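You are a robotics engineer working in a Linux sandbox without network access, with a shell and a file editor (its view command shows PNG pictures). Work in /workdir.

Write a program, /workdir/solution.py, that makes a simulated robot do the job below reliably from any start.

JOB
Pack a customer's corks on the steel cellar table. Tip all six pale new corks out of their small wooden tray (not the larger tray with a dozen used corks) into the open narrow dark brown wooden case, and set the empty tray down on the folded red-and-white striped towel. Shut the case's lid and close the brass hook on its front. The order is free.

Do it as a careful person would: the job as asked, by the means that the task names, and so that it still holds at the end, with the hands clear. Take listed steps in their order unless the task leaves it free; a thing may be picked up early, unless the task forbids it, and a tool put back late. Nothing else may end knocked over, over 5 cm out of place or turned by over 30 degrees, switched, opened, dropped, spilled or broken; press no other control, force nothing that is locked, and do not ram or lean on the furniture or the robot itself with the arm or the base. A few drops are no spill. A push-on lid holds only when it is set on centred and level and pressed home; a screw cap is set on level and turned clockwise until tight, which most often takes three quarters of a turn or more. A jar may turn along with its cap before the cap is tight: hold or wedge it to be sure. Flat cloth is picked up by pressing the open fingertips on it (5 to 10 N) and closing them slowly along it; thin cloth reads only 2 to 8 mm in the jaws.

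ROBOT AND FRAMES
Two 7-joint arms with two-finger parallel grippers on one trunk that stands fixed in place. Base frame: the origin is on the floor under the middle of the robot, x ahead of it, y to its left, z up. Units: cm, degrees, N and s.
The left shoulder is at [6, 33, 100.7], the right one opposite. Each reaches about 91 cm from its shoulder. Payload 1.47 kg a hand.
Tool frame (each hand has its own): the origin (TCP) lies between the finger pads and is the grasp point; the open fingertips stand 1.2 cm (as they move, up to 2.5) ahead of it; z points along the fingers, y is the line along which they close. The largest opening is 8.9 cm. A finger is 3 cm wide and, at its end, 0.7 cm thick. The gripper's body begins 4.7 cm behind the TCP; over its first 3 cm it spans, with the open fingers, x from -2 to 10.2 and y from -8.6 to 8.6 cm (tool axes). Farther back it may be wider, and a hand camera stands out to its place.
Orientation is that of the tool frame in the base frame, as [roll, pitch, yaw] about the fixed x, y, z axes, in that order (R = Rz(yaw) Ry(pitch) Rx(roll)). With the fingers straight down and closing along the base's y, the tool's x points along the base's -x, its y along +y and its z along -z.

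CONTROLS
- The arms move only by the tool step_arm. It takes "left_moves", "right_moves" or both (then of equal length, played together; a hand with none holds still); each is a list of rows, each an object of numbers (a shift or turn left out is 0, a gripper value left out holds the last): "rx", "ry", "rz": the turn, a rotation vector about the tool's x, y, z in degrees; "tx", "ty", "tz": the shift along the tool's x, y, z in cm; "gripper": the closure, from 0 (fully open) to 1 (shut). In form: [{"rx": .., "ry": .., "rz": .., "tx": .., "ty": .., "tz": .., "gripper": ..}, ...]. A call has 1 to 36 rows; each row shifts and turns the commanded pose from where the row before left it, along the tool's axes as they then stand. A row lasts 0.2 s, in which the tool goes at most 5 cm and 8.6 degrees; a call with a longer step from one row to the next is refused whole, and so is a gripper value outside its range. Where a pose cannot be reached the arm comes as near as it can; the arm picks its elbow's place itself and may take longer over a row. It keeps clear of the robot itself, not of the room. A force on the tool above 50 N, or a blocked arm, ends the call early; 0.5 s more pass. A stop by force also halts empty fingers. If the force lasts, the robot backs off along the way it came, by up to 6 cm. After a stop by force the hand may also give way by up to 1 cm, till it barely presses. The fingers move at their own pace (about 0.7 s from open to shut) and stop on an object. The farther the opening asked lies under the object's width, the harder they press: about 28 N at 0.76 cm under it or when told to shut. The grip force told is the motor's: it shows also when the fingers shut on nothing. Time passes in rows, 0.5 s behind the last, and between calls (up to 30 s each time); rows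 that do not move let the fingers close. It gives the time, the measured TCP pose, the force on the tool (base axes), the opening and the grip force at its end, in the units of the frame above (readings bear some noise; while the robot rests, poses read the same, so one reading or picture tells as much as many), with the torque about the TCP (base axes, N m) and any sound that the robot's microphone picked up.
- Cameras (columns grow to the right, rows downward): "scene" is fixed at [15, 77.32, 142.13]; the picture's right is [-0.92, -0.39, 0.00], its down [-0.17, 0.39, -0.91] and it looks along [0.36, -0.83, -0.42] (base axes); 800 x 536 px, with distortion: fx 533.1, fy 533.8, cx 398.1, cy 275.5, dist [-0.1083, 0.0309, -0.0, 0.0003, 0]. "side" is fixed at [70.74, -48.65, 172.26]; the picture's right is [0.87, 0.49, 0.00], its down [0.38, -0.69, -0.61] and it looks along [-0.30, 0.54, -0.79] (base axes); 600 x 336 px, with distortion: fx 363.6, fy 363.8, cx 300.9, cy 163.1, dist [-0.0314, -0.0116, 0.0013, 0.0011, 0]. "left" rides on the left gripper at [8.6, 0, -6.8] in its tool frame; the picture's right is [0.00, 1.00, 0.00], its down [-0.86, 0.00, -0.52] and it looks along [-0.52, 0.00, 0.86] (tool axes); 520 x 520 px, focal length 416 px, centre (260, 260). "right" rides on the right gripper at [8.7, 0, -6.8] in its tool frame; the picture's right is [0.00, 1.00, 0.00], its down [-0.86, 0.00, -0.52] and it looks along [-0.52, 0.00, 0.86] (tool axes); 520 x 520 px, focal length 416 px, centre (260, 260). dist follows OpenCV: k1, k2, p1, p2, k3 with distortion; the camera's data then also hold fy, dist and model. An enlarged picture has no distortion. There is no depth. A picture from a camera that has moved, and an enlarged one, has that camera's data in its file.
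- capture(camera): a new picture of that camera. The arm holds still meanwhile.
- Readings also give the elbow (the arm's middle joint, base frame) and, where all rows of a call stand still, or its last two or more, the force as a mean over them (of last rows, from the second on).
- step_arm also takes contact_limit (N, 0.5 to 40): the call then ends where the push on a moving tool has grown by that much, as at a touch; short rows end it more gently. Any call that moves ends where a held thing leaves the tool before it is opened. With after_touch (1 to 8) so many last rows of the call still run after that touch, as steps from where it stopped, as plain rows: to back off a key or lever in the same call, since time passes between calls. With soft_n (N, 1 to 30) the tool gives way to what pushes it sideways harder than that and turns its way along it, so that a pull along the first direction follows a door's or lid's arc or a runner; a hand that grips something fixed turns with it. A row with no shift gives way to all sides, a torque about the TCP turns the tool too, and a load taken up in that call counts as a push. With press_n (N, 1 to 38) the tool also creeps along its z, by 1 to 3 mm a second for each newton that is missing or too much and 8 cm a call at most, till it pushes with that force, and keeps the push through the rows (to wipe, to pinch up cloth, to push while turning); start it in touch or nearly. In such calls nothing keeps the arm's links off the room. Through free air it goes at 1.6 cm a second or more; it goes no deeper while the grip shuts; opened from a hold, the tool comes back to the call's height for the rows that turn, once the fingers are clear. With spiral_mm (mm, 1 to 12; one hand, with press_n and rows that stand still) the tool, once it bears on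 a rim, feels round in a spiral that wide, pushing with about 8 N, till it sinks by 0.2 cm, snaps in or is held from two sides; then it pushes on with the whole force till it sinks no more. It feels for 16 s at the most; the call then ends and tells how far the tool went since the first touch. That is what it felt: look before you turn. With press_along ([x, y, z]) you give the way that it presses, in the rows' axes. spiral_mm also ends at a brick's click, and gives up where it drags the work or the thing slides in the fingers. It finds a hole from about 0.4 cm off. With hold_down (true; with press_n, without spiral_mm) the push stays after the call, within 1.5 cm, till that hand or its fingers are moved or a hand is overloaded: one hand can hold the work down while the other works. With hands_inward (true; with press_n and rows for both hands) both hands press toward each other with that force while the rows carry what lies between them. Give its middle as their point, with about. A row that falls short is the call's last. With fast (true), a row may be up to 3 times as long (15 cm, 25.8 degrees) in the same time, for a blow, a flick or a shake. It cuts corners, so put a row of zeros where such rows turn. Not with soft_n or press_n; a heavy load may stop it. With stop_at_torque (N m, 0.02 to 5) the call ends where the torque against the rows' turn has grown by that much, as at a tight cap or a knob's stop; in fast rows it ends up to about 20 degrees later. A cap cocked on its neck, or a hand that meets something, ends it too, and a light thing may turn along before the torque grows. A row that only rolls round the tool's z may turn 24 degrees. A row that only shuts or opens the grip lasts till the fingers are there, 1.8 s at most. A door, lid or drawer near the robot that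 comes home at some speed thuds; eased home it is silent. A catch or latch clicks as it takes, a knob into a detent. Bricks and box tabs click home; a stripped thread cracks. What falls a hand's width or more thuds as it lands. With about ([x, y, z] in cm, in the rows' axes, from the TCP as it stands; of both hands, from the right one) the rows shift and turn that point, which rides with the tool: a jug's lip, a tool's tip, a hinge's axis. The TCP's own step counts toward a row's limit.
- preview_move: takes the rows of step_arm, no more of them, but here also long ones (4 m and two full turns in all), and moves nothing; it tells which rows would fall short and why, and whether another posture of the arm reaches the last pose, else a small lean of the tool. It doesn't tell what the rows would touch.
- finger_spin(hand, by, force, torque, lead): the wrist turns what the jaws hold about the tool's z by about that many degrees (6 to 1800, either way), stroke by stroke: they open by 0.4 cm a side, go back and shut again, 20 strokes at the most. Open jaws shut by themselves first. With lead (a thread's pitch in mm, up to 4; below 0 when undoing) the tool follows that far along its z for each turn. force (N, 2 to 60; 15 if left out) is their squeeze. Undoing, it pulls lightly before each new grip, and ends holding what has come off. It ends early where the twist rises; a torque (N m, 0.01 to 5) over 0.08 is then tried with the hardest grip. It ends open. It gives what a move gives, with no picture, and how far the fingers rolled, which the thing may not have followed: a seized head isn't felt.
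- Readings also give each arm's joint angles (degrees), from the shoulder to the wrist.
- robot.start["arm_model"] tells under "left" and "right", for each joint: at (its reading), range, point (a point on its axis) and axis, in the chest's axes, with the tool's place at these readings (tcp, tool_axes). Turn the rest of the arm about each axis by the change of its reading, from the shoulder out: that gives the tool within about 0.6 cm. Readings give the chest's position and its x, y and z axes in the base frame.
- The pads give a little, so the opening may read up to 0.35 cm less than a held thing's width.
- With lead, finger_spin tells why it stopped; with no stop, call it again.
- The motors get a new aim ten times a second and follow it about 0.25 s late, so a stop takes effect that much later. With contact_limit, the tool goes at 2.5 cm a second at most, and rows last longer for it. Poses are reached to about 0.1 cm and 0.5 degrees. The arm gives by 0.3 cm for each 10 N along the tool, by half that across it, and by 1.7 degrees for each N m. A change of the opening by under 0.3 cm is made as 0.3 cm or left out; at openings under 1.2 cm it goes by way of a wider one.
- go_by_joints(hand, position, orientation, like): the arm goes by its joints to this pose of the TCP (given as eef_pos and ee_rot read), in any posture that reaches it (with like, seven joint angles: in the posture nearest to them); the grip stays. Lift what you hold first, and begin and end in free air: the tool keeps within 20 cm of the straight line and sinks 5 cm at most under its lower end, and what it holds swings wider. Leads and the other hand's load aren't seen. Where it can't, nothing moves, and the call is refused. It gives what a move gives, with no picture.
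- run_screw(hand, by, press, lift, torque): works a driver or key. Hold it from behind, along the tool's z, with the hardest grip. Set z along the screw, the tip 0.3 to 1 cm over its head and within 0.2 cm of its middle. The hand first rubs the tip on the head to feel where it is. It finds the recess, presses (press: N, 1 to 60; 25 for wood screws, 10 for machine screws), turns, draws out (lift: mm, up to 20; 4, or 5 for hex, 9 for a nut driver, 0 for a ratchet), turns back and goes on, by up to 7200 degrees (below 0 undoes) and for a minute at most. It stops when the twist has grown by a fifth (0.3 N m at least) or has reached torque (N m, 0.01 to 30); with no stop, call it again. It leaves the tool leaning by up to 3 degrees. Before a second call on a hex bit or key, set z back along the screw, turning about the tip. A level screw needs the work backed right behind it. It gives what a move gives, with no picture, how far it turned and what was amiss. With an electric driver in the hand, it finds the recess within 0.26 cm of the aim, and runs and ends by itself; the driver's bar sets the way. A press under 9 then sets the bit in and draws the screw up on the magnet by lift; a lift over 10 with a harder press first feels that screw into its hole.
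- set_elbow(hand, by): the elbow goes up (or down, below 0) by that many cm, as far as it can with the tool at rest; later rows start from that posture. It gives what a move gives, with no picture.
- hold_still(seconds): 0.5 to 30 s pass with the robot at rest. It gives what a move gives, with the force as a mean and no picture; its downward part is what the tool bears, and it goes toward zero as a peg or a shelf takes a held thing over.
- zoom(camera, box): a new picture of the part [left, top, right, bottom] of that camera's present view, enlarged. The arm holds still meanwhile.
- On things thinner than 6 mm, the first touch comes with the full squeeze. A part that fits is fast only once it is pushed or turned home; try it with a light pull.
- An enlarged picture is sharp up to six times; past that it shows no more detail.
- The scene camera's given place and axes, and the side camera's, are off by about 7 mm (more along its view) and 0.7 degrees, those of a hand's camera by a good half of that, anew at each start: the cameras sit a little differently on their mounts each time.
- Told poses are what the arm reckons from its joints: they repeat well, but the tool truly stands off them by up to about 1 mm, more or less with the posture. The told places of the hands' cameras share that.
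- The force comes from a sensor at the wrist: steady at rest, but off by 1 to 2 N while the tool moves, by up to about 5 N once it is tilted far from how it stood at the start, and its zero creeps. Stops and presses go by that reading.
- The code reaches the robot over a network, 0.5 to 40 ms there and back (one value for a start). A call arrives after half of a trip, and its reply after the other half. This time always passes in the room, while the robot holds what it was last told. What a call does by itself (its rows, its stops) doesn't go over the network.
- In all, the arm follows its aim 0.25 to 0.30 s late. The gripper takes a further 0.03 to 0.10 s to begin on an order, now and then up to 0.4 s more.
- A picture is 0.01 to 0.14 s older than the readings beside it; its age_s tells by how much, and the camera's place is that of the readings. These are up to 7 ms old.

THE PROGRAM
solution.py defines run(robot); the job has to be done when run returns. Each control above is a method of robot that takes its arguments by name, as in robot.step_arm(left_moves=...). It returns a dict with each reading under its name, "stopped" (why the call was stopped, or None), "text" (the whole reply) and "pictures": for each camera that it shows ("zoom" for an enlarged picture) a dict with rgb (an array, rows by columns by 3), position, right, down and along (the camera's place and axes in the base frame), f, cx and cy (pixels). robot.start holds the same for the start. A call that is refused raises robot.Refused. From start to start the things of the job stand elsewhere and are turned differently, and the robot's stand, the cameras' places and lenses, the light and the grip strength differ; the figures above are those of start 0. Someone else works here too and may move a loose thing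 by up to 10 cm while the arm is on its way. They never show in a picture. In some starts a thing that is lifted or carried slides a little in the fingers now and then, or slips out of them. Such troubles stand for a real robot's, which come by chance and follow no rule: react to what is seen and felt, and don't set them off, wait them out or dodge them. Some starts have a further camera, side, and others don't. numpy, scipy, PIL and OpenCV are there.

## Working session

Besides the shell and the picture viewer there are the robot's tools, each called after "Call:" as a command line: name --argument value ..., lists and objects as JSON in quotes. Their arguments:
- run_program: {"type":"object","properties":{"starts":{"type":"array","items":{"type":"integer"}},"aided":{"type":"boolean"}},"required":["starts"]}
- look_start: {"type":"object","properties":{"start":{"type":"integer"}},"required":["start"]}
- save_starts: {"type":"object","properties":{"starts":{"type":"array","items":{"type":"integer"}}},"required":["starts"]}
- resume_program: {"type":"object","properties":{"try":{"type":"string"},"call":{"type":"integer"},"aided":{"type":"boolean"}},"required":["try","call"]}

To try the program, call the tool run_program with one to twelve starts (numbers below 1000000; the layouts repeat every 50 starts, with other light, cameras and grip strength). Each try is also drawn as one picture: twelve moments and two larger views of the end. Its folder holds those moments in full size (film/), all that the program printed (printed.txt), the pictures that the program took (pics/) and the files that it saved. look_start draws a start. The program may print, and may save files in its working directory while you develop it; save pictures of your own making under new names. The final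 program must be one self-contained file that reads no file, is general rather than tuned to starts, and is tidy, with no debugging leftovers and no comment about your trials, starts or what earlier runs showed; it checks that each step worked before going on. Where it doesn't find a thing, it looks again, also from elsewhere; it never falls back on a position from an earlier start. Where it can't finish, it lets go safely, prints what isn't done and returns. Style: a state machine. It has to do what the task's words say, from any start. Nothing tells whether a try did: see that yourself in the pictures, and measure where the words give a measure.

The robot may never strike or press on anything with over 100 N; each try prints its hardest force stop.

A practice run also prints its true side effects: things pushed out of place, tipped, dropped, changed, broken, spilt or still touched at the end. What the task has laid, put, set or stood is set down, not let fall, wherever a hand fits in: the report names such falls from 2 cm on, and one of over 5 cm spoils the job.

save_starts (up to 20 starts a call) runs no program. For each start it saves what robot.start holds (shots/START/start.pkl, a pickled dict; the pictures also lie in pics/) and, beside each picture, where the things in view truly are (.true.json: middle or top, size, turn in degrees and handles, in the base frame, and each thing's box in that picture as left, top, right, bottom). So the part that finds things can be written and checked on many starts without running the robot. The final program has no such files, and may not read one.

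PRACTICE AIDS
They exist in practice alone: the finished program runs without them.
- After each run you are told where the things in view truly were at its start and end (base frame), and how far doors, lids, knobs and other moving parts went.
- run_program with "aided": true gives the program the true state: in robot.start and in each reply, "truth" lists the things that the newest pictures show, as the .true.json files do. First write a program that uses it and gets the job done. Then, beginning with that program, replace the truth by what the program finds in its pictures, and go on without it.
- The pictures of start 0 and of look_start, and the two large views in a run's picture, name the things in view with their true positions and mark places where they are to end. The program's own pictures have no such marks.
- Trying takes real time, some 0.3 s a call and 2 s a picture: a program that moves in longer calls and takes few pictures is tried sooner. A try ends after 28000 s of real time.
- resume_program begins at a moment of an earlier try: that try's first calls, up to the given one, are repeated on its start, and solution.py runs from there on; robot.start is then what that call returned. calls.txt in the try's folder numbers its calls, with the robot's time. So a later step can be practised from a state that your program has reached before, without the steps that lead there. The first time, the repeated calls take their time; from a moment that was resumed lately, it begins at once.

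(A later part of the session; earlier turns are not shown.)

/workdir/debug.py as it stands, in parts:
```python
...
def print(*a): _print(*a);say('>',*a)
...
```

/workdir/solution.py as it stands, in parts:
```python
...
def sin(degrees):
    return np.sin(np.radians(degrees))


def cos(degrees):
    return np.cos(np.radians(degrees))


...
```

View /workdir/runs/041_start320939/film.png

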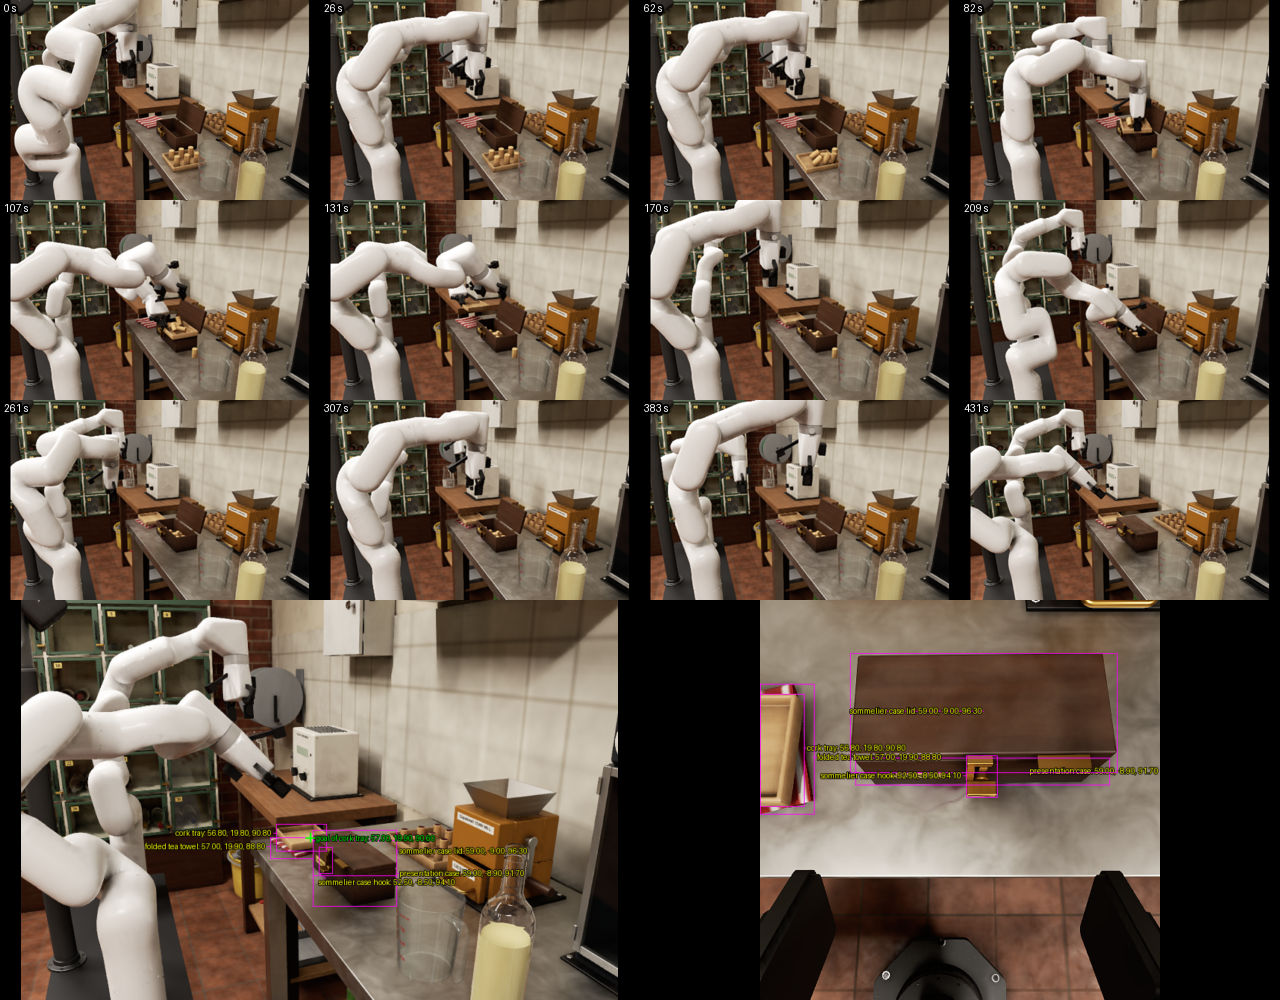

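View /workdir/runs/041_start856416/film.png

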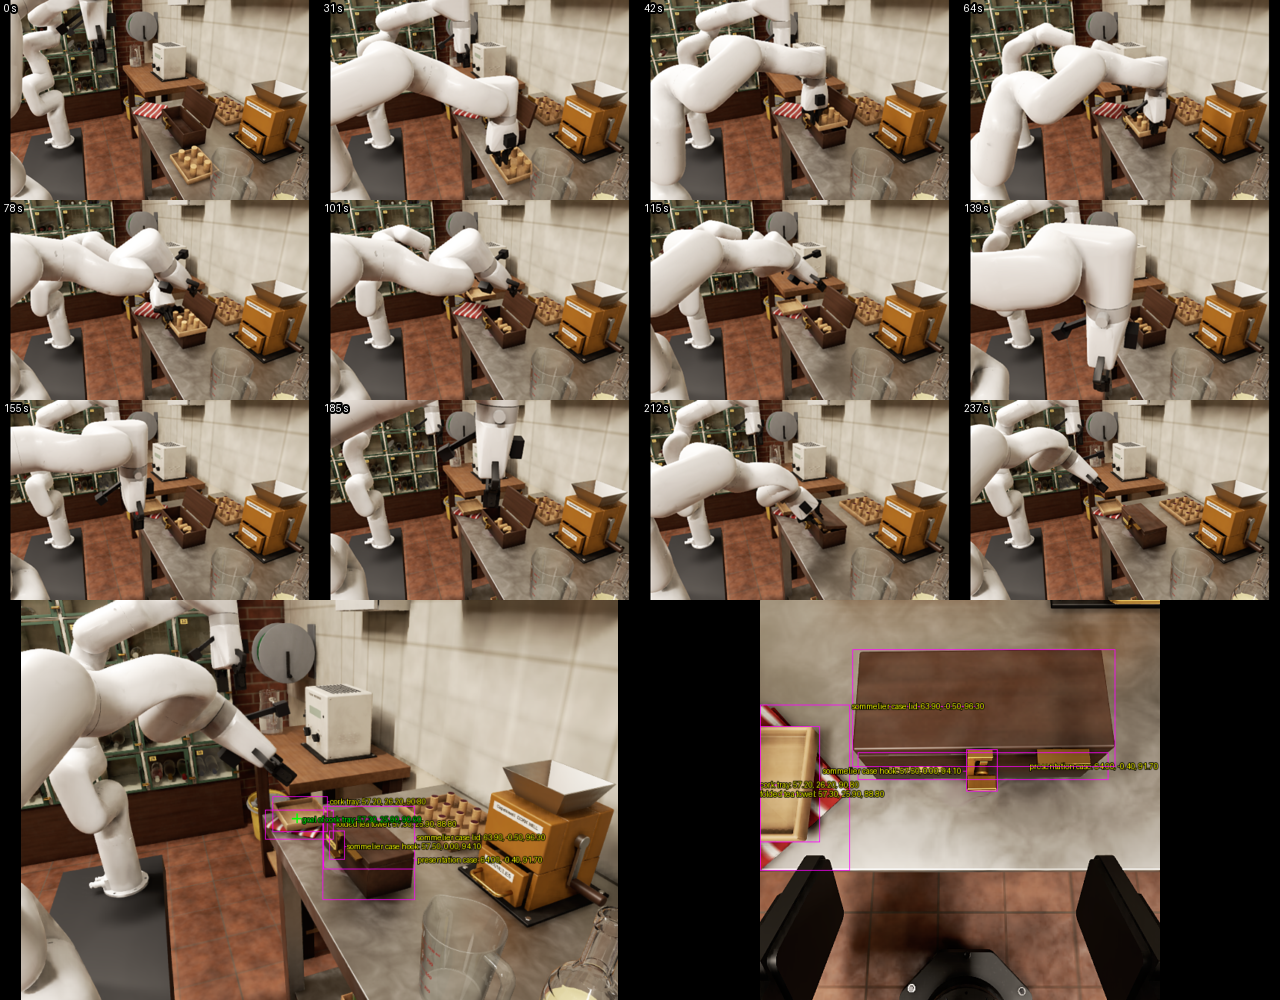

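View /workdir/runs/041_start744134/film.png

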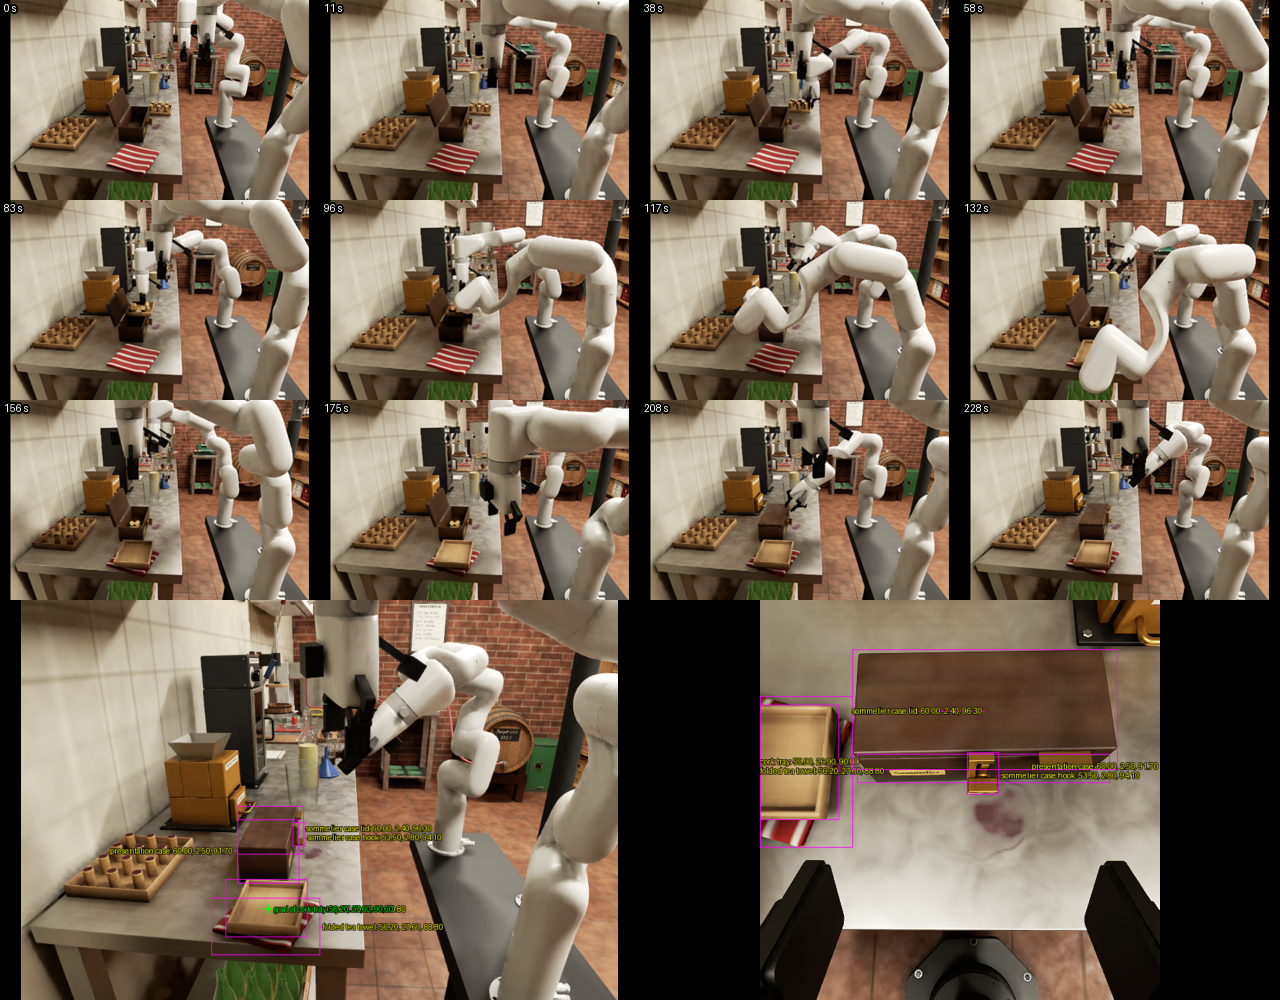

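Call:
run_program --starts '[214302,538611,771215,902424,365528,480733,649837,127942,833046,596149,708108,254320]' --aided false

```text
start 214302: the program ran to its end; ended at 157 s after 83 calls; force stops 0; side effects: none; picture: runs/042_start214302/film.png
truly, at the start (base frame, cm): cork tray middle [65.3, -27.1, 89.1], turned 102.0 degrees; presentation case middle [53.4, -2.0, 91.7], turned -90.0 degrees; new cork middle [69.0, -30.9, 90.8], turned 52.0 degrees; new cork middle [68.0, -26.5, 90.8], turned 105.0 degrees; new cork middle [67.1, -22.1, 90.8], turned 158.0 degrees; new cork middle [63.5, -32.1, 90.8], turned 87.0 degrees; new cork middle [62.6, -27.7, 90.8], turned -176.0 degrees; new cork middle [61.6, -23.3, 90.8], turned -43.0 degrees; folded tea towel middle [53.4, 20.0, 88.8], turned 90.0 degrees; sommelier case lid middle [61.4, -2.1, 100.9], turned to 105.0 degrees (shut 0.0, open 105.0); sommelier case hook middle [46.9, -0.4, 92.6], turned to 70.0 degrees (shut 0.0, open 70.0)
truly, at the end (base frame, cm): cork tray middle [53.3, 19.6, 90.8], turned 90.0 degrees; presentation case middle [53.5, -2.3, 91.7], turned -89.0 degrees; new cork middle [55.6, -10.2, 89.8], turned 100.0 degrees; new cork middle [56.0, -2.4, 89.8], turned 89.0 degrees; new cork middle [51.8, 1.3, 90.9], turned 45.0 degrees; new cork middle [54.8, -4.8, 89.8], turned 89.0 degrees; new cork middle [51.6, -6.9, 89.8], turned -121.0 degrees; new cork middle [54.8, 6.0, 89.8], turned 172.0 degrees; folded tea towel middle [53.4, 20.0, 88.8], turned 90.0 degrees; sommelier case lid middle [53.4, -2.4, 96.3], turned to -0.0 degrees (shut 0.0, open 105.0); sommelier case hook middle [46.9, -2.0, 94.1], turned to 0.0 degrees (shut 0.0, open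 70.0); used cork middle [79.9, 16.0, 90.8], turned -22.0 degrees
truly, parts that move: sommelier case lid turns from 0 (shut) to 105 (open) degrees: 105 at the start, -0 to 105 on the way, -0 at the end; sommelier case hook turns from 0 (shut) to 70 (open) degrees: 70 at the start, -0 to 70 on the way, 0 at the end; cork mill front roller turns from 0 (shut) to 360 (open) degrees: 0 at the start, 0 to 0 on the way, 0 at the end; cork mill drawer slides from 0 (shut) to 120 (open) mm: 0 at the start, 0 to 0 on the way, 0 at the end; cork mill crank turns from 0 (shut) to 360 (open) degrees: 0 at the start, 0 to 0 on the way, 0 at the end; cork mill rear roller turns from 0 (shut) to 360 (open) degrees: 0 at the start, 0 to 0 on the way, 0 at the end
Done: tip the corks into the case
Done: set the tray down on the towel
Done: shut the lid
Done: close the hook

start 538611: the program ran to its end; ended at 160 s after 82 calls; force stops 0; side effects: none; picture: runs/042_start538611/film.png
truly, at the start (base frame, cm): cork tray middle [50.8, -24.0, 89.1], turned 180.0 degrees; presentation case middle [50.8, -2.0, 91.7], turned -90.0 degrees; new cork middle [55.3, -21.2, 90.8], turned 130.0 degrees; new cork middle [50.8, -21.2, 90.8], turned -177.0 degrees; new cork middle [46.3, -21.2, 90.8], turned -124.0 degrees; new cork middle [55.3, -26.8, 90.8], turned 165.0 degrees; new cork middle [50.8, -26.8, 90.8], turned -99.0 degrees; new cork middle [46.3, -26.8, 90.8], turned 35.0 degrees; folded tea towel middle [50.8, 20.0, 88.8], turned 90.0 degrees; sommelier case lid middle [58.8, -2.1, 100.9], turned to 105.0 degrees (shut 0.0, open 105.0); sommelier case hook middle [44.3, -0.4, 92.6], turned to 70.0 degrees (shut 0.0, open 70.0); measuring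 jug middle [47.3, -43.0, 95.2], turned -90.0 degrees
truly, at the end (base frame, cm): cork tray middle [50.3, 20.4, 90.8], turned -90.0 degrees; presentation case middle [50.9, -2.5, 91.7], turned -88.0 degrees; new cork middle [52.4, 6.9, 89.8], turned -37.0 degrees; new cork middle [50.0, 3.9, 90.9], turned 169.0 degrees; new cork middle [53.7, 3.3, 89.8], turned 164.0 degrees; new cork middle [48.7, 1.9, 90.9], turned -22.0 degrees; new cork middle [52.9, -2.2, 89.8], turned 54.0 degrees; new cork middle [52.6, -7.0, 89.8], turned 81.0 degrees; folded tea towel middle [50.8, 20.0, 88.8], turned 90.0 degrees; sommelier case lid middle [50.9, -2.6, 96.3], turned to -0.0 degrees (shut 0.0, open 105.0); sommelier case hook middle [44.4, -2.2, 94.1], turned to 0.0 degrees (shut 0.0, open 70.0); used cork middle [77.3, 16.0, 90.8], turned -22.0 degrees
truly, parts that move: sommelier case lid turns from 0 (shut) to 105 (open) degrees: 105 at the start, -0 to 105 on the way, -0 at the end; sommelier case hook turns from 0 (shut) to 70 (open) degrees: 70 at the start, -0 to 70 on the way, 0 at the end; cork mill drawer slides from 0 (shut) to 120 (open) mm: 0 at the start, 0 to 0 on the way, 0 at the end; haze meter power switch turns from 0 (shut) to 70 (open) degrees: 0 at the start, 0 to 0 on the way, 0 at the end
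Not confirmed: tip the corks into the case (5 told apart in the case, none found outside it)
Done: set the tray down on the towel
Done: shut the lid
Done: close the hook

start 771215: the program ran to its end; ended at 154 s after 82 calls; force stops 0; side effects: none; picture: runs/042_start771215/film.png
truly, at the start (base frame, cm): cork tray middle [53.4, -24.0, 89.1], turned 180.0 degrees; presentation case middle [53.4, -2.0, 91.7], turned -90.0 degrees; new cork middle [57.9, -21.2, 90.8], turned 130.0 degrees; new cork middle [53.4, -21.2, 90.8], turned -177.0 degrees; new cork middle [48.9, -21.2, 90.8], turned -124.0 degrees; new cork middle [57.9, -26.8, 90.8], turned 165.0 degrees; new cork middle [53.4, -26.8, 90.8], turned -99.0 degrees; new cork middle [48.9, -26.8, 90.8], turned 35.0 degrees; folded tea towel middle [53.4, 20.0, 88.8], turned 90.0 degrees; sommelier case lid middle [61.4, -2.1, 100.9], turned to 105.0 degrees (shut 0.0, open 105.0); sommelier case hook middle [46.9, -0.4, 92.6], turned to 70.0 degrees (shut 0.0, open 70.0); measuring jug middle [49.9, -43.0, 95.2], turned -90.0 degrees
truly, at the end (base frame, cm): cork tray middle [53.2, 19.7, 90.8], turned -90.0 degrees; presentation case middle [53.4, -2.2, 91.7], turned -89.0 degrees; new cork middle [55.9, 6.4, 89.8], turned -24.0 degrees; new cork middle [54.9, 2.7, 90.8], turned -87.0 degrees; new cork middle [55.9, -1.7, 90.9], turned -134.0 degrees; new cork middle [52.1, 4.4, 89.8], turned -13.0 degrees; new cork middle [53.7, -3.7, 91.0], turned -134.0 degrees; new cork middle [55.6, -5.0, 89.8], turned -51.0 degrees; folded tea towel middle [53.4, 20.0, 88.8], turned 90.0 degrees; sommelier case lid middle [53.3, -2.3, 96.3], turned to -0.0 degrees (shut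 0.0, open 105.0); sommelier case hook middle [46.9, -1.8, 94.1], turned to 0.0 degrees (shut 0.0, open 70.0); used cork middle [79.9, 16.0, 90.8], turned -22.0 degrees
truly, parts that move: sommelier case lid turns from 0 (shut) to 105 (open) degrees: 105 at the start, -0 to 105 on the way, -0 at the end; sommelier case hook turns from 0 (shut) to 70 (open) degrees: 70 at the start, -0 to 70 on the way, 0 at the end; cork mill drawer slides from 0 (shut) to 120 (open) mm: 0 at the start, 0 to 0 on the way, 0 at the end; cork mill front roller turns from 0 (shut) to 360 (open) degrees: 0 at the start, 0 to 0 on the way, 0 at the end; cork mill rear roller turns from 0 (shut) to 360 (open) degrees: 0 at the start, 0 to 0 on the way, 0 at the end; haze meter power switch turns from 0 (shut) to 70 (open) degrees: 0 at the start, 0 to 0 on the way, 0 at the end
Not confirmed: tip the corks into the case (5 told apart in the case, none found outside it)
Done: set the tray down on the towel
Done: shut the lid
Done: close the hook

start 902424: the program ran to its end; ended at 158 s after 83 calls; force stops 0; side effects: none; picture: runs/042_start902424/film.png
truly, at the start (base frame, cm): cork tray middle [42.8, -28.7, 89.1], turned 91.0 degrees; presentation case middle [51.1, -7.0, 91.7], turned -90.0 degrees; new cork middle [45.7, -33.2, 90.8], turned 41.0 degrees; new cork middle [45.6, -28.7, 90.8], turned 93.0 degrees; new cork middle [45.6, -24.2, 90.8], turned 146.0 degrees; new cork middle [40.1, -33.2, 90.8], turned 76.0 degrees; new cork middle [40.0, -28.7, 90.8], turned 172.0 degrees; new cork middle [40.0, -24.2, 90.8], turned -55.0 degrees; folded tea towel middle [51.1, 15.0, 88.8], turned 90.0 degrees; sommelier case lid middle [59.1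, -7.0, 100.9], turned to 105.0 degrees (shut 0.0, open 105.0); sommelier case hook middle [44.6, -5.4, 92.6], turned to 70.0 degrees (shut 0.0, open 70.0)
truly, at the end (base frame, cm): cork tray middle [50.8, 15.1, 90.8], turned 90.0 degrees; presentation case middle [51.2, -7.2, 91.7], turned -89.0 degrees; new cork middle [52.0, -11.1, 89.8], turned 91.0 degrees; new cork middle [53.6, -8.4, 89.8], turned 91.0 degrees; new cork middle [52.2, -3.2, 89.8], turned 106.0 degrees; new cork middle [51.8, -17.8, 89.9], turned 91.0 degrees; new cork middle [53.0, -0.4, 89.8], turned 108.0 degrees; new cork middle [51.8, 2.2, 89.8], turned -69.0 degrees; folded tea towel middle [51.1, 15.0, 88.8], turned 90.0 degrees; sommelier case lid middle [51.1, -7.3, 96.3], turned to -0.0 degrees (shut 0.0, open 105.0); sommelier case hook middle [44.6, -6.8, 94.1], turned to 0.0 degrees (shut 0.0, open 70.0); used cork middle [77.6, 11.0, 90.8], turned -22.0 degrees
truly, parts that move: sommelier case lid turns from 0 (shut) to 105 (open) degrees: 105 at the start, -0 to 105 on the way, -0 at the end; sommelier case hook turns from 0 (shut) to 70 (open) degrees: 70 at the start, -0 to 70 on the way, 0 at the end; cork mill front roller turns from 0 (shut) to 360 (open) degrees: 0 at the start, 0 to 0 on the way, 0 at the end; cork mill drawer slides from 0 (shut) to 120 (open) mm: 0 at the start, 0 to 0 on the way, 0 at the end
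Done: tip the corks into the case
Done: set the tray down on the towel
Done: shut the lid
Done: close the hook

start 365528: the program ran to its end; ended at 159 s after 83 calls; force stops 0; side effects: none; picture: runs/042_start365528/film.png
truly, at the start (base frame, cm): cork tray middle [59.0, -33.8, 89.1], turned 180.0 degrees; presentation case middle [50.8, -12.2, 91.7], turned -80.0 degrees; new cork middle [63.5, -31.0, 90.8], turned 130.0 degrees; new cork middle [59.0, -31.0, 90.8], turned -177.0 degrees; new cork middle [54.5, -31.0, 90.8], turned -124.0 degrees; new cork middle [63.5, -36.6, 90.8], turned 165.0 degrees; new cork middle [59.0, -36.6, 90.8], turned -99.0 degrees; new cork middle [54.5, -36.6, 90.8], turned 35.0 degrees; folded tea towel middle [63.0, 14.3, 88.8], turned 94.0 degrees; sommelier case lid middle [58.7, -10.9, 100.9], turned to 105.0 degrees (shut 0.0, open 105.0); sommelier case hook middle [44.1, -11.7, 92.6], turned to 70.0 degrees (shut 0.0, open 70.0)
truly, at the end (base frame, cm): cork tray middle [62.7, 14.3, 90.8], turned -80.0 degrees; presentation case middle [50.9, -12.3, 91.7], turned -80.0 degrees; new cork middle [51.0, -2.6, 89.8], turned 137.0 degrees; new cork middle [50.7, -3.0, 92.1], turned -61.0 degrees; new cork middle [54.1, -17.5, 90.9], turned 140.0 degrees; new cork middle [51.0, -6.5, 89.8], turned -69.0 degrees; new cork middle [52.8, -8.9, 89.8], turned 98.0 degrees; new cork middle [53.8, -13.5, 89.8], turned -7.0 degrees; folded tea towel middle [63.0, 14.3, 88.8], turned 94.0 degrees; sommelier case lid middle [50.8, -12.4, 96.3], turned to -0.0 degrees (shut 0.0, open 105.0); sommelier case hook middle [44.3, -13.0, 94.1], turned to 0.0 degrees (shut 0.0, open 70.0)
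truly, parts that move: sommelier case lid turns from 0 (shut) to 105 (open) degrees: 105 at the start, -0 to 105 on the way, -0 at the end; sommelier case hook turns from 0 (shut) to 70 (open) degrees: 70 at the start, -0 to 70 on the way, 0 at the end; cork mill drawer slides from 0 (shut) to 120 (open) mm: 0 at the start, 0 to 0 on the way, 0 at the end; cork mill front roller turns from 0 (shut) to 360 (open) degrees: 0 at the start, 0 to 0 on the way, 0 at the end; cork mill crank turns from 0 (shut) to 360 (open) degrees: 0 at the start, 0 to 0 on the way, 0 at the end; cork mill rear roller turns from 0 (shut) to 360 (open) degrees: 0 at the start, 0 to 0 on the way, 0 at the end
Not confirmed: tip the corks into the case (5 told apart in the case, none found outside it)
Done: set the tray down on the towel
Done: shut the lid
Done: close the hook

start 480733: the program ran to its end; ended at 145 s after 75 calls; force stops 0; side effects: none; picture: runs/042_start480733/film.png
truly, at the start (base frame, cm): cork tray middle [62.3, -19.2, 89.1], turned 168.0 degrees; presentation case middle [56.5, 3.0, 91.7], turned -90.0 degrees; new cork middle [67.3, -17.4, 90.8], turned 118.0 degrees; new cork middle [62.9, -16.5, 90.8], turned 171.0 degrees; new cork middle [58.5, -15.5, 90.8], turned -136.0 degrees; new cork middle [66.1, -22.9, 90.8], turned 153.0 degrees; new cork middle [61.7, -21.9, 90.8], turned -111.0 degrees; new cork middle [57.3, -21.0, 90.8], turned 22.0 degrees; folded tea towel middle [56.5, 25.0, 88.8], turned 90.0 degrees; sommelier case lid middle [64.5, 2.9, 100.9], turned to 105.0 degrees (shut 0.0, open 105.0); sommelier case hook middle [50.0, 4.6, 92.6], turned to 70.0 degrees (shut 0.0, open 70.0); measuring jug middle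 [53.0, -38.0, 95.2], turned -90.0 degrees
truly, at the end (base frame, cm): cork tray middle [56.1, 25.0, 90.8], turned -90.0 degrees; presentation case middle [56.6, 2.6, 91.7], turned -89.0 degrees; new cork middle [58.3, 5.6, 89.8], turned -112.0 degrees; new cork middle [59.4, -6.1, 89.8], turned -166.0 degrees; new cork middle [54.7, -3.5, 89.8], turned -94.0 degrees; new cork middle [58.2, 9.8, 89.8], turned -78.0 degrees; new cork middle [58.3, 1.7, 89.8], turned 145.0 degrees; new cork middle [59.3, -2.3, 89.8], turned 92.0 degrees; folded tea towel middle [56.5, 25.0, 88.8], turned 90.0 degrees; sommelier case lid middle [56.5, 2.6, 96.3], turned to -0.0 degrees (shut 0.0, open 105.0); sommelier case hook middle [50.1, 3.0, 94.1], turned to 0.0 degrees (shut 0.0, open 70.0); used cork middle [83.0, 21.0, 90.8], turned -22.0 degrees
truly, parts that move: sommelier case lid turns from 0 (shut) to 105 (open) degrees: 105 at the start, -0 to 105 on the way, -0 at the end; sommelier case hook turns from 0 (shut) to 70 (open) degrees: 70 at the start, -0 to 70 on the way, 0 at the end; cork mill drawer slides from 0 (shut) to 120 (open) mm: 0 at the start, 0 to 0 on the way, 0 at the end; cork mill front roller turns from 0 (shut) to 360 (open) degrees: 0 at the start, 0 to 0 on the way, 0 at the end
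Done: tip the corks into the case
Done: set the tray down on the towel
Done: shut the lid
Done: close the hook

start 649837: the program ran to its end; ended at 143 s after 75 calls; force stops 0; side effects: none; picture: runs/042_start649837/film.png
truly, at the start (base frame, cm): cork tray middle [57.7, -19.0, 89.1], turned 180.0 degrees; presentation case middle [57.7, 3.0, 91.7], turned -90.0 degrees; new cork middle [62.2, -16.2, 90.8], turned 130.0 degrees; new cork middle [57.7, -16.2, 90.8], turned -177.0 degrees; new cork middle [53.2, -16.2, 90.8], turned -124.0 degrees; new cork middle [62.2, -21.8, 90.8], turned 165.0 degrees; new cork middle [57.7, -21.8, 90.8], turned -99.0 degrees; new cork middle [53.2, -21.8, 90.8], turned 35.0 degrees; folded tea towel middle [57.6, 27.7, 88.8], turned 107.0 degrees; sommelier case lid middle [65.7, 2.9, 100.9], turned to 105.0 degrees (shut 0.0, open 105.0); sommelier case hook middle [51.2, 4.6, 92.6], turned to 70.0 degrees (shut 0.0, open 70.0)
truly, at the end (base frame, cm): cork tray middle [57.9, 28.0, 90.8], turned -90.0 degrees; presentation case middle [57.7, 2.5, 91.7], turned -89.0 degrees; new cork middle [58.9, 11.1, 89.8], turned 69.0 degrees; new cork middle [54.9, 3.2, 89.8], turned 23.0 degrees; new cork middle [58.8, -4.3, 89.8], turned -108.0 degrees; new cork middle [59.7, 5.5, 89.8], turned -74.0 degrees; new cork middle [59.8, 2.3, 89.8], turned 98.0 degrees; new cork middle [59.9, -0.4, 89.8], turned 96.0 degrees; folded tea towel middle [57.6, 27.7, 88.8], turned 107.0 degrees; sommelier case lid middle [57.6, 2.5, 96.3], turned to -0.0 degrees (shut 0.0, open 105.0); sommelier case hook middle [51.2, 2.9, 94.1], turned to 0.0 degrees (shut 0.0, open 70.0); used cork middle [84.2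, 21.0, 90.8], turned -22.0 degrees
truly, parts that move: sommelier case lid turns from 0 (shut) to 105 (open) degrees: 105 at the start, -0 to 105 on the way, -0 at the end; sommelier case hook turns from 0 (shut) to 70 (open) degrees: 70 at the start, -0 to 70 on the way, 0 at the end; cork mill front roller turns from 0 (shut) to 360 (open) degrees: 0 at the start, 0 to 0 on the way, 0 at the end; cork mill drawer slides from 0 (shut) to 120 (open) mm: 0 at the start, 0 to 0 on the way, 0 at the end; cork mill rear roller turns from 0 (shut) to 360 (open) degrees: 0 at the start, 0 to 0 on the way, 0 at the end; cork mill crank turns from 0 (shut) to 360 (open) degrees: 0 at the start, 0 to 0 on the way, 0 at the end
Done: tip the corks into the case
Done: set the tray down on the towel
Done: shut the lid
Done: close the hook

start 127942: the program ran to its end; ended at 147 s after 75 calls; force stops 0; side effects: none; picture: runs/042_start127942/film.png
truly, at the start (base frame, cm): cork tray middle [61.1, -29.0, 89.1], turned -180.0 degrees; presentation case middle [61.1, -7.0, 91.7], turned -90.0 degrees; new cork middle [65.6, -26.2, 90.8], turned 130.0 degrees; new cork middle [61.1, -26.2, 90.8], turned -177.0 degrees; new cork middle [56.6, -26.2, 90.8], turned -124.0 degrees; new cork middle [65.6, -31.8, 90.8], turned 165.0 degrees; new cork middle [61.1, -31.8, 90.8], turned -99.0 degrees; new cork middle [56.6, -31.8, 90.8], turned 35.0 degrees; folded tea towel middle [61.1, 15.0, 88.8], turned 90.0 degrees; sommelier case lid middle [69.1, -7.0, 100.9], turned to 105.0 degrees (shut 0.0, open 105.0); sommelier case hook middle [54.6, -5.4, 92.6], turned to 70.0 degrees (shut 0.0, open 70.0)
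truly, at the end (base frame, cm): cork tray middle [60.8, 14.7, 90.8], turned -90.0 degrees; presentation case middle [61.2, -7.4, 91.7], turned -89.0 degrees; new cork middle [60.9, 1.2, 89.8], turned -77.0 degrees; new cork middle [61.2, -9.3, 90.9], turned 170.0 degrees; new cork middle [64.6, -0.3, 89.9], turned -179.0 degrees; new cork middle [63.6, -6.7, 89.8], turned -90.0 degrees; new cork middle [58.9, -6.1, 89.8], turned -71.0 degrees; new cork middle [63.5, -11.7, 89.8], turned -82.0 degrees; folded tea towel middle [61.1, 15.0, 88.8], turned 90.0 degrees; sommelier case lid middle [61.1, -7.5, 96.3], turned to -0.0 degrees (shut 0.0, open 105.0); sommelier case hook middle [54.6, -7.1, 94.1], turned to 0.0 degrees (shut 0.0, open 70.0); used cork middle [87.6, 11.0, 90.8], turned -22.0 degrees
truly, parts that move: sommelier case lid turns from 0 (shut) to 105 (open) degrees: 105 at the start, -0 to 105 on the way, -0 at the end; sommelier case hook turns from 0 (shut) to 70 (open) degrees: 70 at the start, -0 to 70 on the way, 0 at the end; cork mill drawer slides from 0 (shut) to 120 (open) mm: 0 at the start, 0 to 0 on the way, 0 at the end; cork mill front roller turns from 0 (shut) to 360 (open) degrees: 0 at the start, 0 to 0 on the way, 0 at the end; cork mill rear roller turns from 0 (shut) to 360 (open) degrees: 0 at the start, 0 to 0 on the way, 0 at the end; cork mill crank turns from 0 (shut) to 360 (open) degrees: 0 at the start, 0 to 0 on the way, 0 at the end
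Done: tip the corks into the case
Done: set the tray down on the towel
Done: shut the lid
Done: close the hook

start 833046: the program ran to its end; ended at 154 s after 82 calls; force stops 0; side effects: none; picture: runs/042_start833046/film.png
truly, at the start (base frame, cm): cork tray middle [49.0, -24.0, 89.1], turned 180.0 degrees; presentation case middle [49.0, -2.0, 91.7], turned -90.0 degrees; new cork middle [53.5, -21.2, 90.8], turned 130.0 degrees; new cork middle [49.0, -21.2, 90.8], turned -177.0 degrees; new cork middle [44.5, -21.2, 90.8], turned -124.0 degrees; new cork middle [53.5, -26.8, 90.8], turned 165.0 degrees; new cork middle [49.0, -26.8, 90.8], turned -99.0 degrees; new cork middle [44.5, -26.8, 90.8], turned 35.0 degrees; folded tea towel middle [46.5, 21.5, 88.8], turned -89.0 degrees; sommelier case lid middle [57.0, -2.1, 100.9], turned to 105.0 degrees (shut 0.0, open 105.0); sommelier case hook middle [42.5, -0.4, 92.6], turned to 70.0 degrees (shut 0.0, open 70.0)
truly, at the end (base frame, cm): cork tray middle [46.2, 21.3, 90.8], turned -90.0 degrees; presentation case middle [49.1, -2.1, 91.7], turned -90.0 degrees; new cork middle [51.5, 3.9, 91.1], turned -11.0 degrees; new cork middle [52.6, 6.6, 90.9], turned -100.0 degrees; new cork middle [52.2, -0.7, 90.9], turned -96.0 degrees; new cork middle [48.2, 2.9, 91.0], turned -49.0 degrees; new cork middle [51.3, -4.6, 89.8], turned -97.0 degrees; new cork middle [51.2, -7.9, 89.8], turned 101.0 degrees; folded tea towel middle [46.5, 21.5, 88.8], turned -89.0 degrees; sommelier case lid middle [49.0, -2.1, 96.3], turned to -0.0 degrees (shut 0.0, open 105.0); sommelier case hook middle [42.5, -1.6, 94.1], turned to 0.0 degrees (shut 0.0, open 70.0); used cork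 middle [75.5, 16.0, 90.8], turned -22.0 degrees; used cork middle [75.5, 10.0, 90.8], turned -171.0 degrees
truly, parts that move: sommelier case lid turns from 0 (shut) to 105 (open) degrees: 105 at the start, -0 to 105 on the way, -0 at the end; sommelier case hook turns from 0 (shut) to 70 (open) degrees: 70 at the start, -0 to 70 on the way, 0 at the end; cork mill front roller turns from 0 (shut) to 360 (open) degrees: 0 at the start, 0 to 0 on the way, 0 at the end; cork mill drawer slides from 0 (shut) to 120 (open) mm: 0 at the start, 0 to 0 on the way, 0 at the end; cork mill rear roller turns from 0 (shut) to 360 (open) degrees: 0 at the start, 0 to 0 on the way, 0 at the end
Not confirmed: tip the corks into the case (5 told apart in the case, none found outside it)
Done: set the tray down on the towel
Done: shut the lid
Done: close the hook

start 596149: the program ran to its end; ended at 156 s after 84 calls; force stops 0; side effects: none; picture: runs/042_start596149/film.png
truly, at the start (base frame, cm): cork tray middle [50.3, -19.2, 89.1], turned -99.0 degrees; presentation case middle [62.1, 3.0, 91.7], turned -90.0 degrees; new cork middle [48.2, -14.3, 90.8], turned -149.0 degrees; new cork middle [47.5, -18.8, 90.8], turned -96.0 degrees; new cork middle [46.9, -23.2, 90.8], turned -43.0 degrees; new cork middle [53.7, -15.2, 90.8], turned -114.0 degrees; new cork middle [53.1, -19.6, 90.8], turned -17.0 degrees; new cork middle [52.4, -24.1, 90.8], turned 116.0 degrees; folded tea towel middle [60.7, 27.3, 88.8], turned 89.0 degrees; sommelier case lid middle [70.1, 2.9, 100.9], turned to 105.0 degrees (shut 0.0, open 105.0); sommelier case hook middle [55.6, 4.6, 92.6], turned to 70.0 degrees (shut 0.0, open 70.0); measuring jug middle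 [58.6, -38.0, 95.2], turned -90.0 degrees
truly, at the end (base frame, cm): cork tray middle [60.4, 27.7, 90.8], turned -90.0 degrees; presentation case middle [62.2, 2.3, 91.7], turned -88.0 degrees; new cork middle [64.2, 10.2, 89.8], turned 53.0 degrees; new cork middle [59.2, 11.8, 91.1], turned -93.0 degrees; new cork middle [62.5, 7.9, 89.8], turned -140.0 degrees; new cork middle [65.2, 2.4, 90.8], turned -135.0 degrees; new cork middle [59.6, 5.5, 89.8], turned -145.0 degrees; new cork middle [64.4, -1.0, 89.8], turned 115.0 degrees; folded tea towel middle [60.7, 27.3, 88.8], turned 89.0 degrees; sommelier case lid middle [62.2, 2.2, 96.3], turned to -0.0 degrees (shut 0.0, open 105.0); sommelier case hook middle [55.7, 2.6, 94.1], turned to 0.0 degrees (shut 0.0, open 70.0)
truly, parts that move: sommelier case lid turns from 0 (shut) to 105 (open) degrees: 105 at the start, -0 to 105 on the way, -0 at the end; sommelier case hook turns from 0 (shut) to 70 (open) degrees: 70 at the start, -0 to 70 on the way, 0 at the end; cork mill drawer slides from 0 (shut) to 120 (open) mm: 0 at the start, 0 to 0 on the way, 0 at the end; cork mill front roller turns from 0 (shut) to 360 (open) degrees: 0 at the start, 0 to 0 on the way, 0 at the end; cork mill rear roller turns from 0 (shut) to 360 (open) degrees: 0 at the start, 0 to 0 on the way, 0 at the end
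Done: tip the corks into the case
Done: set the tray down on the towel
Done: shut the lid
Done: close the hook

start 708108: the program ran to its end; ended at 152 s after 78 calls; force stops 0; side effects: none; picture: runs/042_start708108/film.png
truly, at the start (base frame, cm): cork tray middle [59.8, -35.7, 89.1], turned -2.0 degrees; presentation case middle [45.4, -7.0, 91.7], turned -90.0 degrees; new cork middle [55.2, -38.4, 90.8], turned -52.0 degrees; new cork middle [59.7, -38.5, 90.8], turned 1.0 degrees; new cork middle [64.2, -38.6, 90.8], turned 54.0 degrees; new cork middle [55.4, -32.8, 90.8], turned -17.0 degrees; new cork middle [59.9, -32.9, 90.8], turned 80.0 degrees; new cork middle [64.4, -33.0, 90.8], turned -147.0 degrees; folded tea towel middle [45.4, 15.0, 88.8], turned 90.0 degrees; sommelier case lid middle [53.4, -7.1, 100.9], turned to 105.0 degrees (shut 0.0, open 105.0); sommelier case hook middle [38.9, -5.4, 92.6], turned to 70.0 degrees (shut 0.0, open 70.0); measuring jug middle [41.9, -48.0, 95.2], turned -90.0 degrees
truly, at the end (base frame, cm): cork tray middle [45.3, 16.0, 90.8], turned 90.0 degrees; presentation case middle [45.4, -7.3, 91.7], turned -89.0 degrees; new cork middle [47.8, -11.8, 89.8], turned 114.0 degrees; new cork middle [47.7, -9.0, 89.8], turned 106.0 degrees; new cork middle [45.9, -1.5, 89.8], turned 108.0 degrees; new cork middle [47.9, -14.7, 90.9], turned -59.0 degrees; new cork middle [46.9, -6.6, 89.9], turned 111.0 degrees; new cork middle [45.6, -3.7, 91.2], turned 164.0 degrees; folded tea towel middle [45.4, 15.0, 88.8], turned 90.0 degrees; sommelier case lid middle [45.3, -7.4, 96.3], turned to -0.0 degrees (shut 0.0, open 105.0); sommelier case hook middle [38.9, -6.9, 94.1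], turned to 0.0 degrees (shut 0.0, open 70.0); used cork middle [71.9, 11.0, 90.8], turned -22.0 degrees
truly, parts that move: sommelier case lid turns from 0 (shut) to 105 (open) degrees: 105 at the start, -0 to 105 on the way, -0 at the end; sommelier case hook turns from 0 (shut) to 70 (open) degrees: 70 at the start, -0 to 70 on the way, 0 at the end; cork mill front roller turns from 0 (shut) to 360 (open) degrees: 0 at the start, 0 to 0 on the way, 0 at the end; haze meter door turns from 0 (shut) to 110 (open) degrees: 0 at the start, 0 to 0 on the way, 0 at the end; cork mill rear roller turns from 0 (shut) to 360 (open) degrees: 0 at the start, 0 to 0 on the way, 0 at the end; cork mill drawer slides from 0 (shut) to 120 (open) mm: 0 at the start, 0 to 0 on the way, 0 at the end; cork mill crank turns from 0 (shut) to 360 (open) degrees: 0 at the start, 0 to 0 on the way, 0 at the end
Done: tip the corks into the case
Done: set the tray down on the towel
Done: shut the lid
Done: close the hook

start 254320: the program ran to its end; ended at 297 s after 166 calls; force stops 0; side effects: none; picture: runs/042_start254320/film.png
truly, at the start (base frame, cm): cork tray middle [55.1, -19.0, 89.1], turned 180.0 degrees; presentation case middle [55.1, 3.0, 91.7], turned -90.0 degrees; new cork middle [59.6, -16.2, 90.8], turned 130.0 degrees; new cork middle [55.1, -16.2, 90.8], turned -177.0 degrees; new cork middle [50.6, -16.2, 90.8], turned -124.0 degrees; new cork middle [59.6, -21.8, 90.8], turned 165.0 degrees; new cork middle [55.1, -21.8, 90.8], turned -99.0 degrees; new cork middle [50.6, -21.8, 90.8], turned 35.0 degrees; folded tea towel middle [55.1, 25.0, 88.8], turned 90.0 degrees; sommelier case lid middle [63.1, 2.9, 100.9], turned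 to 105.0 degrees (shut 0.0, open 105.0); sommelier case hook middle [48.6, 4.6, 92.6], turned to 70.0 degrees (shut 0.0, open 70.0)
truly, at the end (base frame, cm): cork tray middle [54.7, 24.2, 90.8], turned -91.0 degrees; presentation case middle [55.1, 2.6, 91.7], turned -89.0 degrees; new cork middle [58.8, -0.4, 89.8], turned -179.0 degrees; new cork middle [58.8, -6.3, 89.8], turned 1.0 degrees; new cork middle [58.7, 6.2, 90.8], turned 7.0 degrees; new cork middle [52.7, 6.8, 89.8], turned -56.0 degrees; new cork middle [56.4, 6.6, 89.8], turned 153.0 degrees; new cork middle [52.7, 4.2, 90.7], turned 116.0 degrees; folded tea towel middle [55.1, 25.0, 88.8], turned 90.0 degrees; sommelier case lid middle [55.0, 2.5, 96.3], turned to -0.0 degrees (shut 0.0, open 105.0); sommelier case hook middle [48.6, 3.0, 94.1], turned to 0.0 degrees (shut 0.0, open 70.0)
truly, parts that move: sommelier case lid turns from 0 (shut) to 105 (open) degrees: 105 at the start, -0 to 105 on the way, -0 at the end; sommelier case hook turns from 0 (shut) to 70 (open) degrees: 70 at the start, -0 to 70 on the way, 0 at the end; cork mill drawer slides from 0 (shut) to 120 (open) mm: 0 at the start, 0 to 0 on the way, 0 at the end; cork mill front roller turns from 0 (shut) to 360 (open) degrees: 0 at the start, 0 to 0 on the way, 0 at the end; cork mill rear roller turns from 0 (shut) to 360 (open) degrees: 0 at the start, 0 to 0 on the way, 0 at the end
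carry: the right hand lost its hold
carry: the right hand lost its hold
Not confirmed: tip the corks into the case (5 told apart in the case, none found outside it)
Done: set the tray down on the towel
Done: shut the lid
Done: close the hook
```

```bash
cd /workdir && python3 - <<'P'
import numpy as np
R={
214302:((53.5,-2.3,-89),(53.3,19.6),(53.4,20),(53.4,-2),[(55.6,-10.2),(56,-2.4),(51.8,1.3),(54.8,-4.8),(51.6,-6.9),(54.8,6)]),
538611:((50.9,-2.5,-88),(50.3,20.4),(50.8,20),(50.8,-2),[(52.4,6.9),(50,3.9),(53.7,3.3),(48.7,1.9),(52.9,-2.2),(52.6,-7)]),
771215:((53.4,-2.2,-89),(53.2,19.7),(53.4,20),(53.4,-2),[(55.9,6.4),(54.9,2.7),(55.9,-1.7),(52.1,4.4),(53.7,-3.7),(55.6,-5)]),
902424:((51.2,-7.2,-89),(50.8,15.1),(51.1,15),(51.1,-7),[(52,-11.1),(53.6,-8.4),(52.2,-3.2),(51.8,-17.8),(53,-.4),(51.8,2.2)]),
365528:((50.9,-12.3,-80),(62.7,14.3),(63,14.3),(50.8,-12.2),[(51,-2.6),(50.7,-3),(54.1,-17.5),(51,-6.5),(52.8,-8.9),(53.8,-13.5)]),
480733:((56.6,2.6,-89),(56.1,25),(56.5,25),(56.5,3),[(58.3,5.6),(59.4,-6.1),(54.7,-3.5),(58.2,9.8),(58.3,1.7),(59.3,-2.3)]),
649837:((57.7,2.5,-89),(57.9,28),(57.6,27.7),(57.7,3),[(58.9,11.1),(54.9,3.2),(58.8,-4.3),(59.7,5.5),(59.8,2.3),(59.9,-.4)]),
127942:((61.2,-7.4,-89),(60.8,14.7),(61.1,15),(61.1,-7),[(60.9,1.2),(61.2,-9.3),(64.6,-.3),(63.6,-6.7),(58.9,-6.1),(63.5,-11.7)]),
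833046:((49.1,-2.1,-90),(46.2,21.3),(46.5,21.5),(49,-2),[(51.5,3.9),(52.6,6.6),(52.2,-.7),(48.2,2.9),(51.3,-4.6),(51.2,-7.9)]),
596149:((62.2,2.3,-88),(60.4,27.7),(60.7,27.3),(62.1,3),[(64.2,10.2),(59.2,11.8),(62.5,7.9),(65.2,2.4),(59.6,5.5),(64.4,-1)]),
708108:((45.4,-7.3,-89),(45.3,16),(45.4,15),(45.4,-7),[(47.8,-11.8),(47.7,-9),(45.9,-1.5),(47.9,-14.7),(46.9,-6.6),(45.6,-3.7)]),
254320:((55.1,2.6,-89),(54.7,24.2),(55.1,25),(55.1,3),[(58.8,-.4),(58.8,-6.3),(58.7,6.2),(52.7,6.8),(56.4,6.6),(52.7,4.2)]),
}
for s,(c,t,w,c0,k) in R.items():
    a=np.radians(c[2]+90); M=np.array([[np.cos(a),-np.sin(a)],[np.sin(a),np.cos(a)]])
    l=(np.array(k)-c[:2])@M
    print(s,'in case',int(((abs(l[:,0])<4.8)&(abs(l[:,1])<11.8)).sum()),'tray off towel middle %.1f'%np.hypot(*np.subtract(t,w)),'case moved %.1f'%np.hypot(*np.subtract(c[:2],c0)))
P
echo "not confirmed:"; grep -l "Not confirmed" runs/04[12]_*/printed.txt | wc -l
echo "other messages:"; grep -v -E "^(Done|Not confirmed)" runs/04[12]_*/printed.txt
for f in runs/04[12]_*/solution.py; do cmp -s $f solution.py || echo differs $f; done
grep -n -E "open\(|import (os|pickle|json|sys)|truth|time\.sleep" solution.py; python3 -m pyflakes solution.py 2>&1 | head -3; cp -r src src_042
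```

```text
214302 in case 6 tray off towel middle 0.4 case moved 0.3
538611 in case 6 tray off towel middle 0.6 case moved 0.5
771215 in case 6 tray off towel middle 0.4 case moved 0.2
902424 in case 6 tray off towel middle 0.3 case moved 0.2
365528 in case 6 tray off towel middle 0.3 case moved 0.1
480733 in case 6 tray off towel middle 0.4 case moved 0.4
649837 in case 6 tray off towel middle 0.4 case moved 0.5
127942 in case 6 tray off towel middle 0.4 case moved 0.4
833046 in case 6 tray off towel middle 0.4 case moved 0.1
596149 in case 6 tray off towel middle 0.5 case moved 0.7
708108 in case 6 tray off towel middle 1.0 case moved 0.3
254320 in case 6 tray off towel middle 0.9 case moved 0.4
not confirmed:
12
other messages:
runs/041_start320939/printed.txt:carry: the right hand lost its hold
runs/041_start744134/printed.txt:carry: the right hand lost its hold
runs/042_start254320/printed.txt:carry: the right hand lost its hold
runs/042_start254320/printed.txt:carry: the right hand lost its hold
python3.13: No module named pyflakes
```

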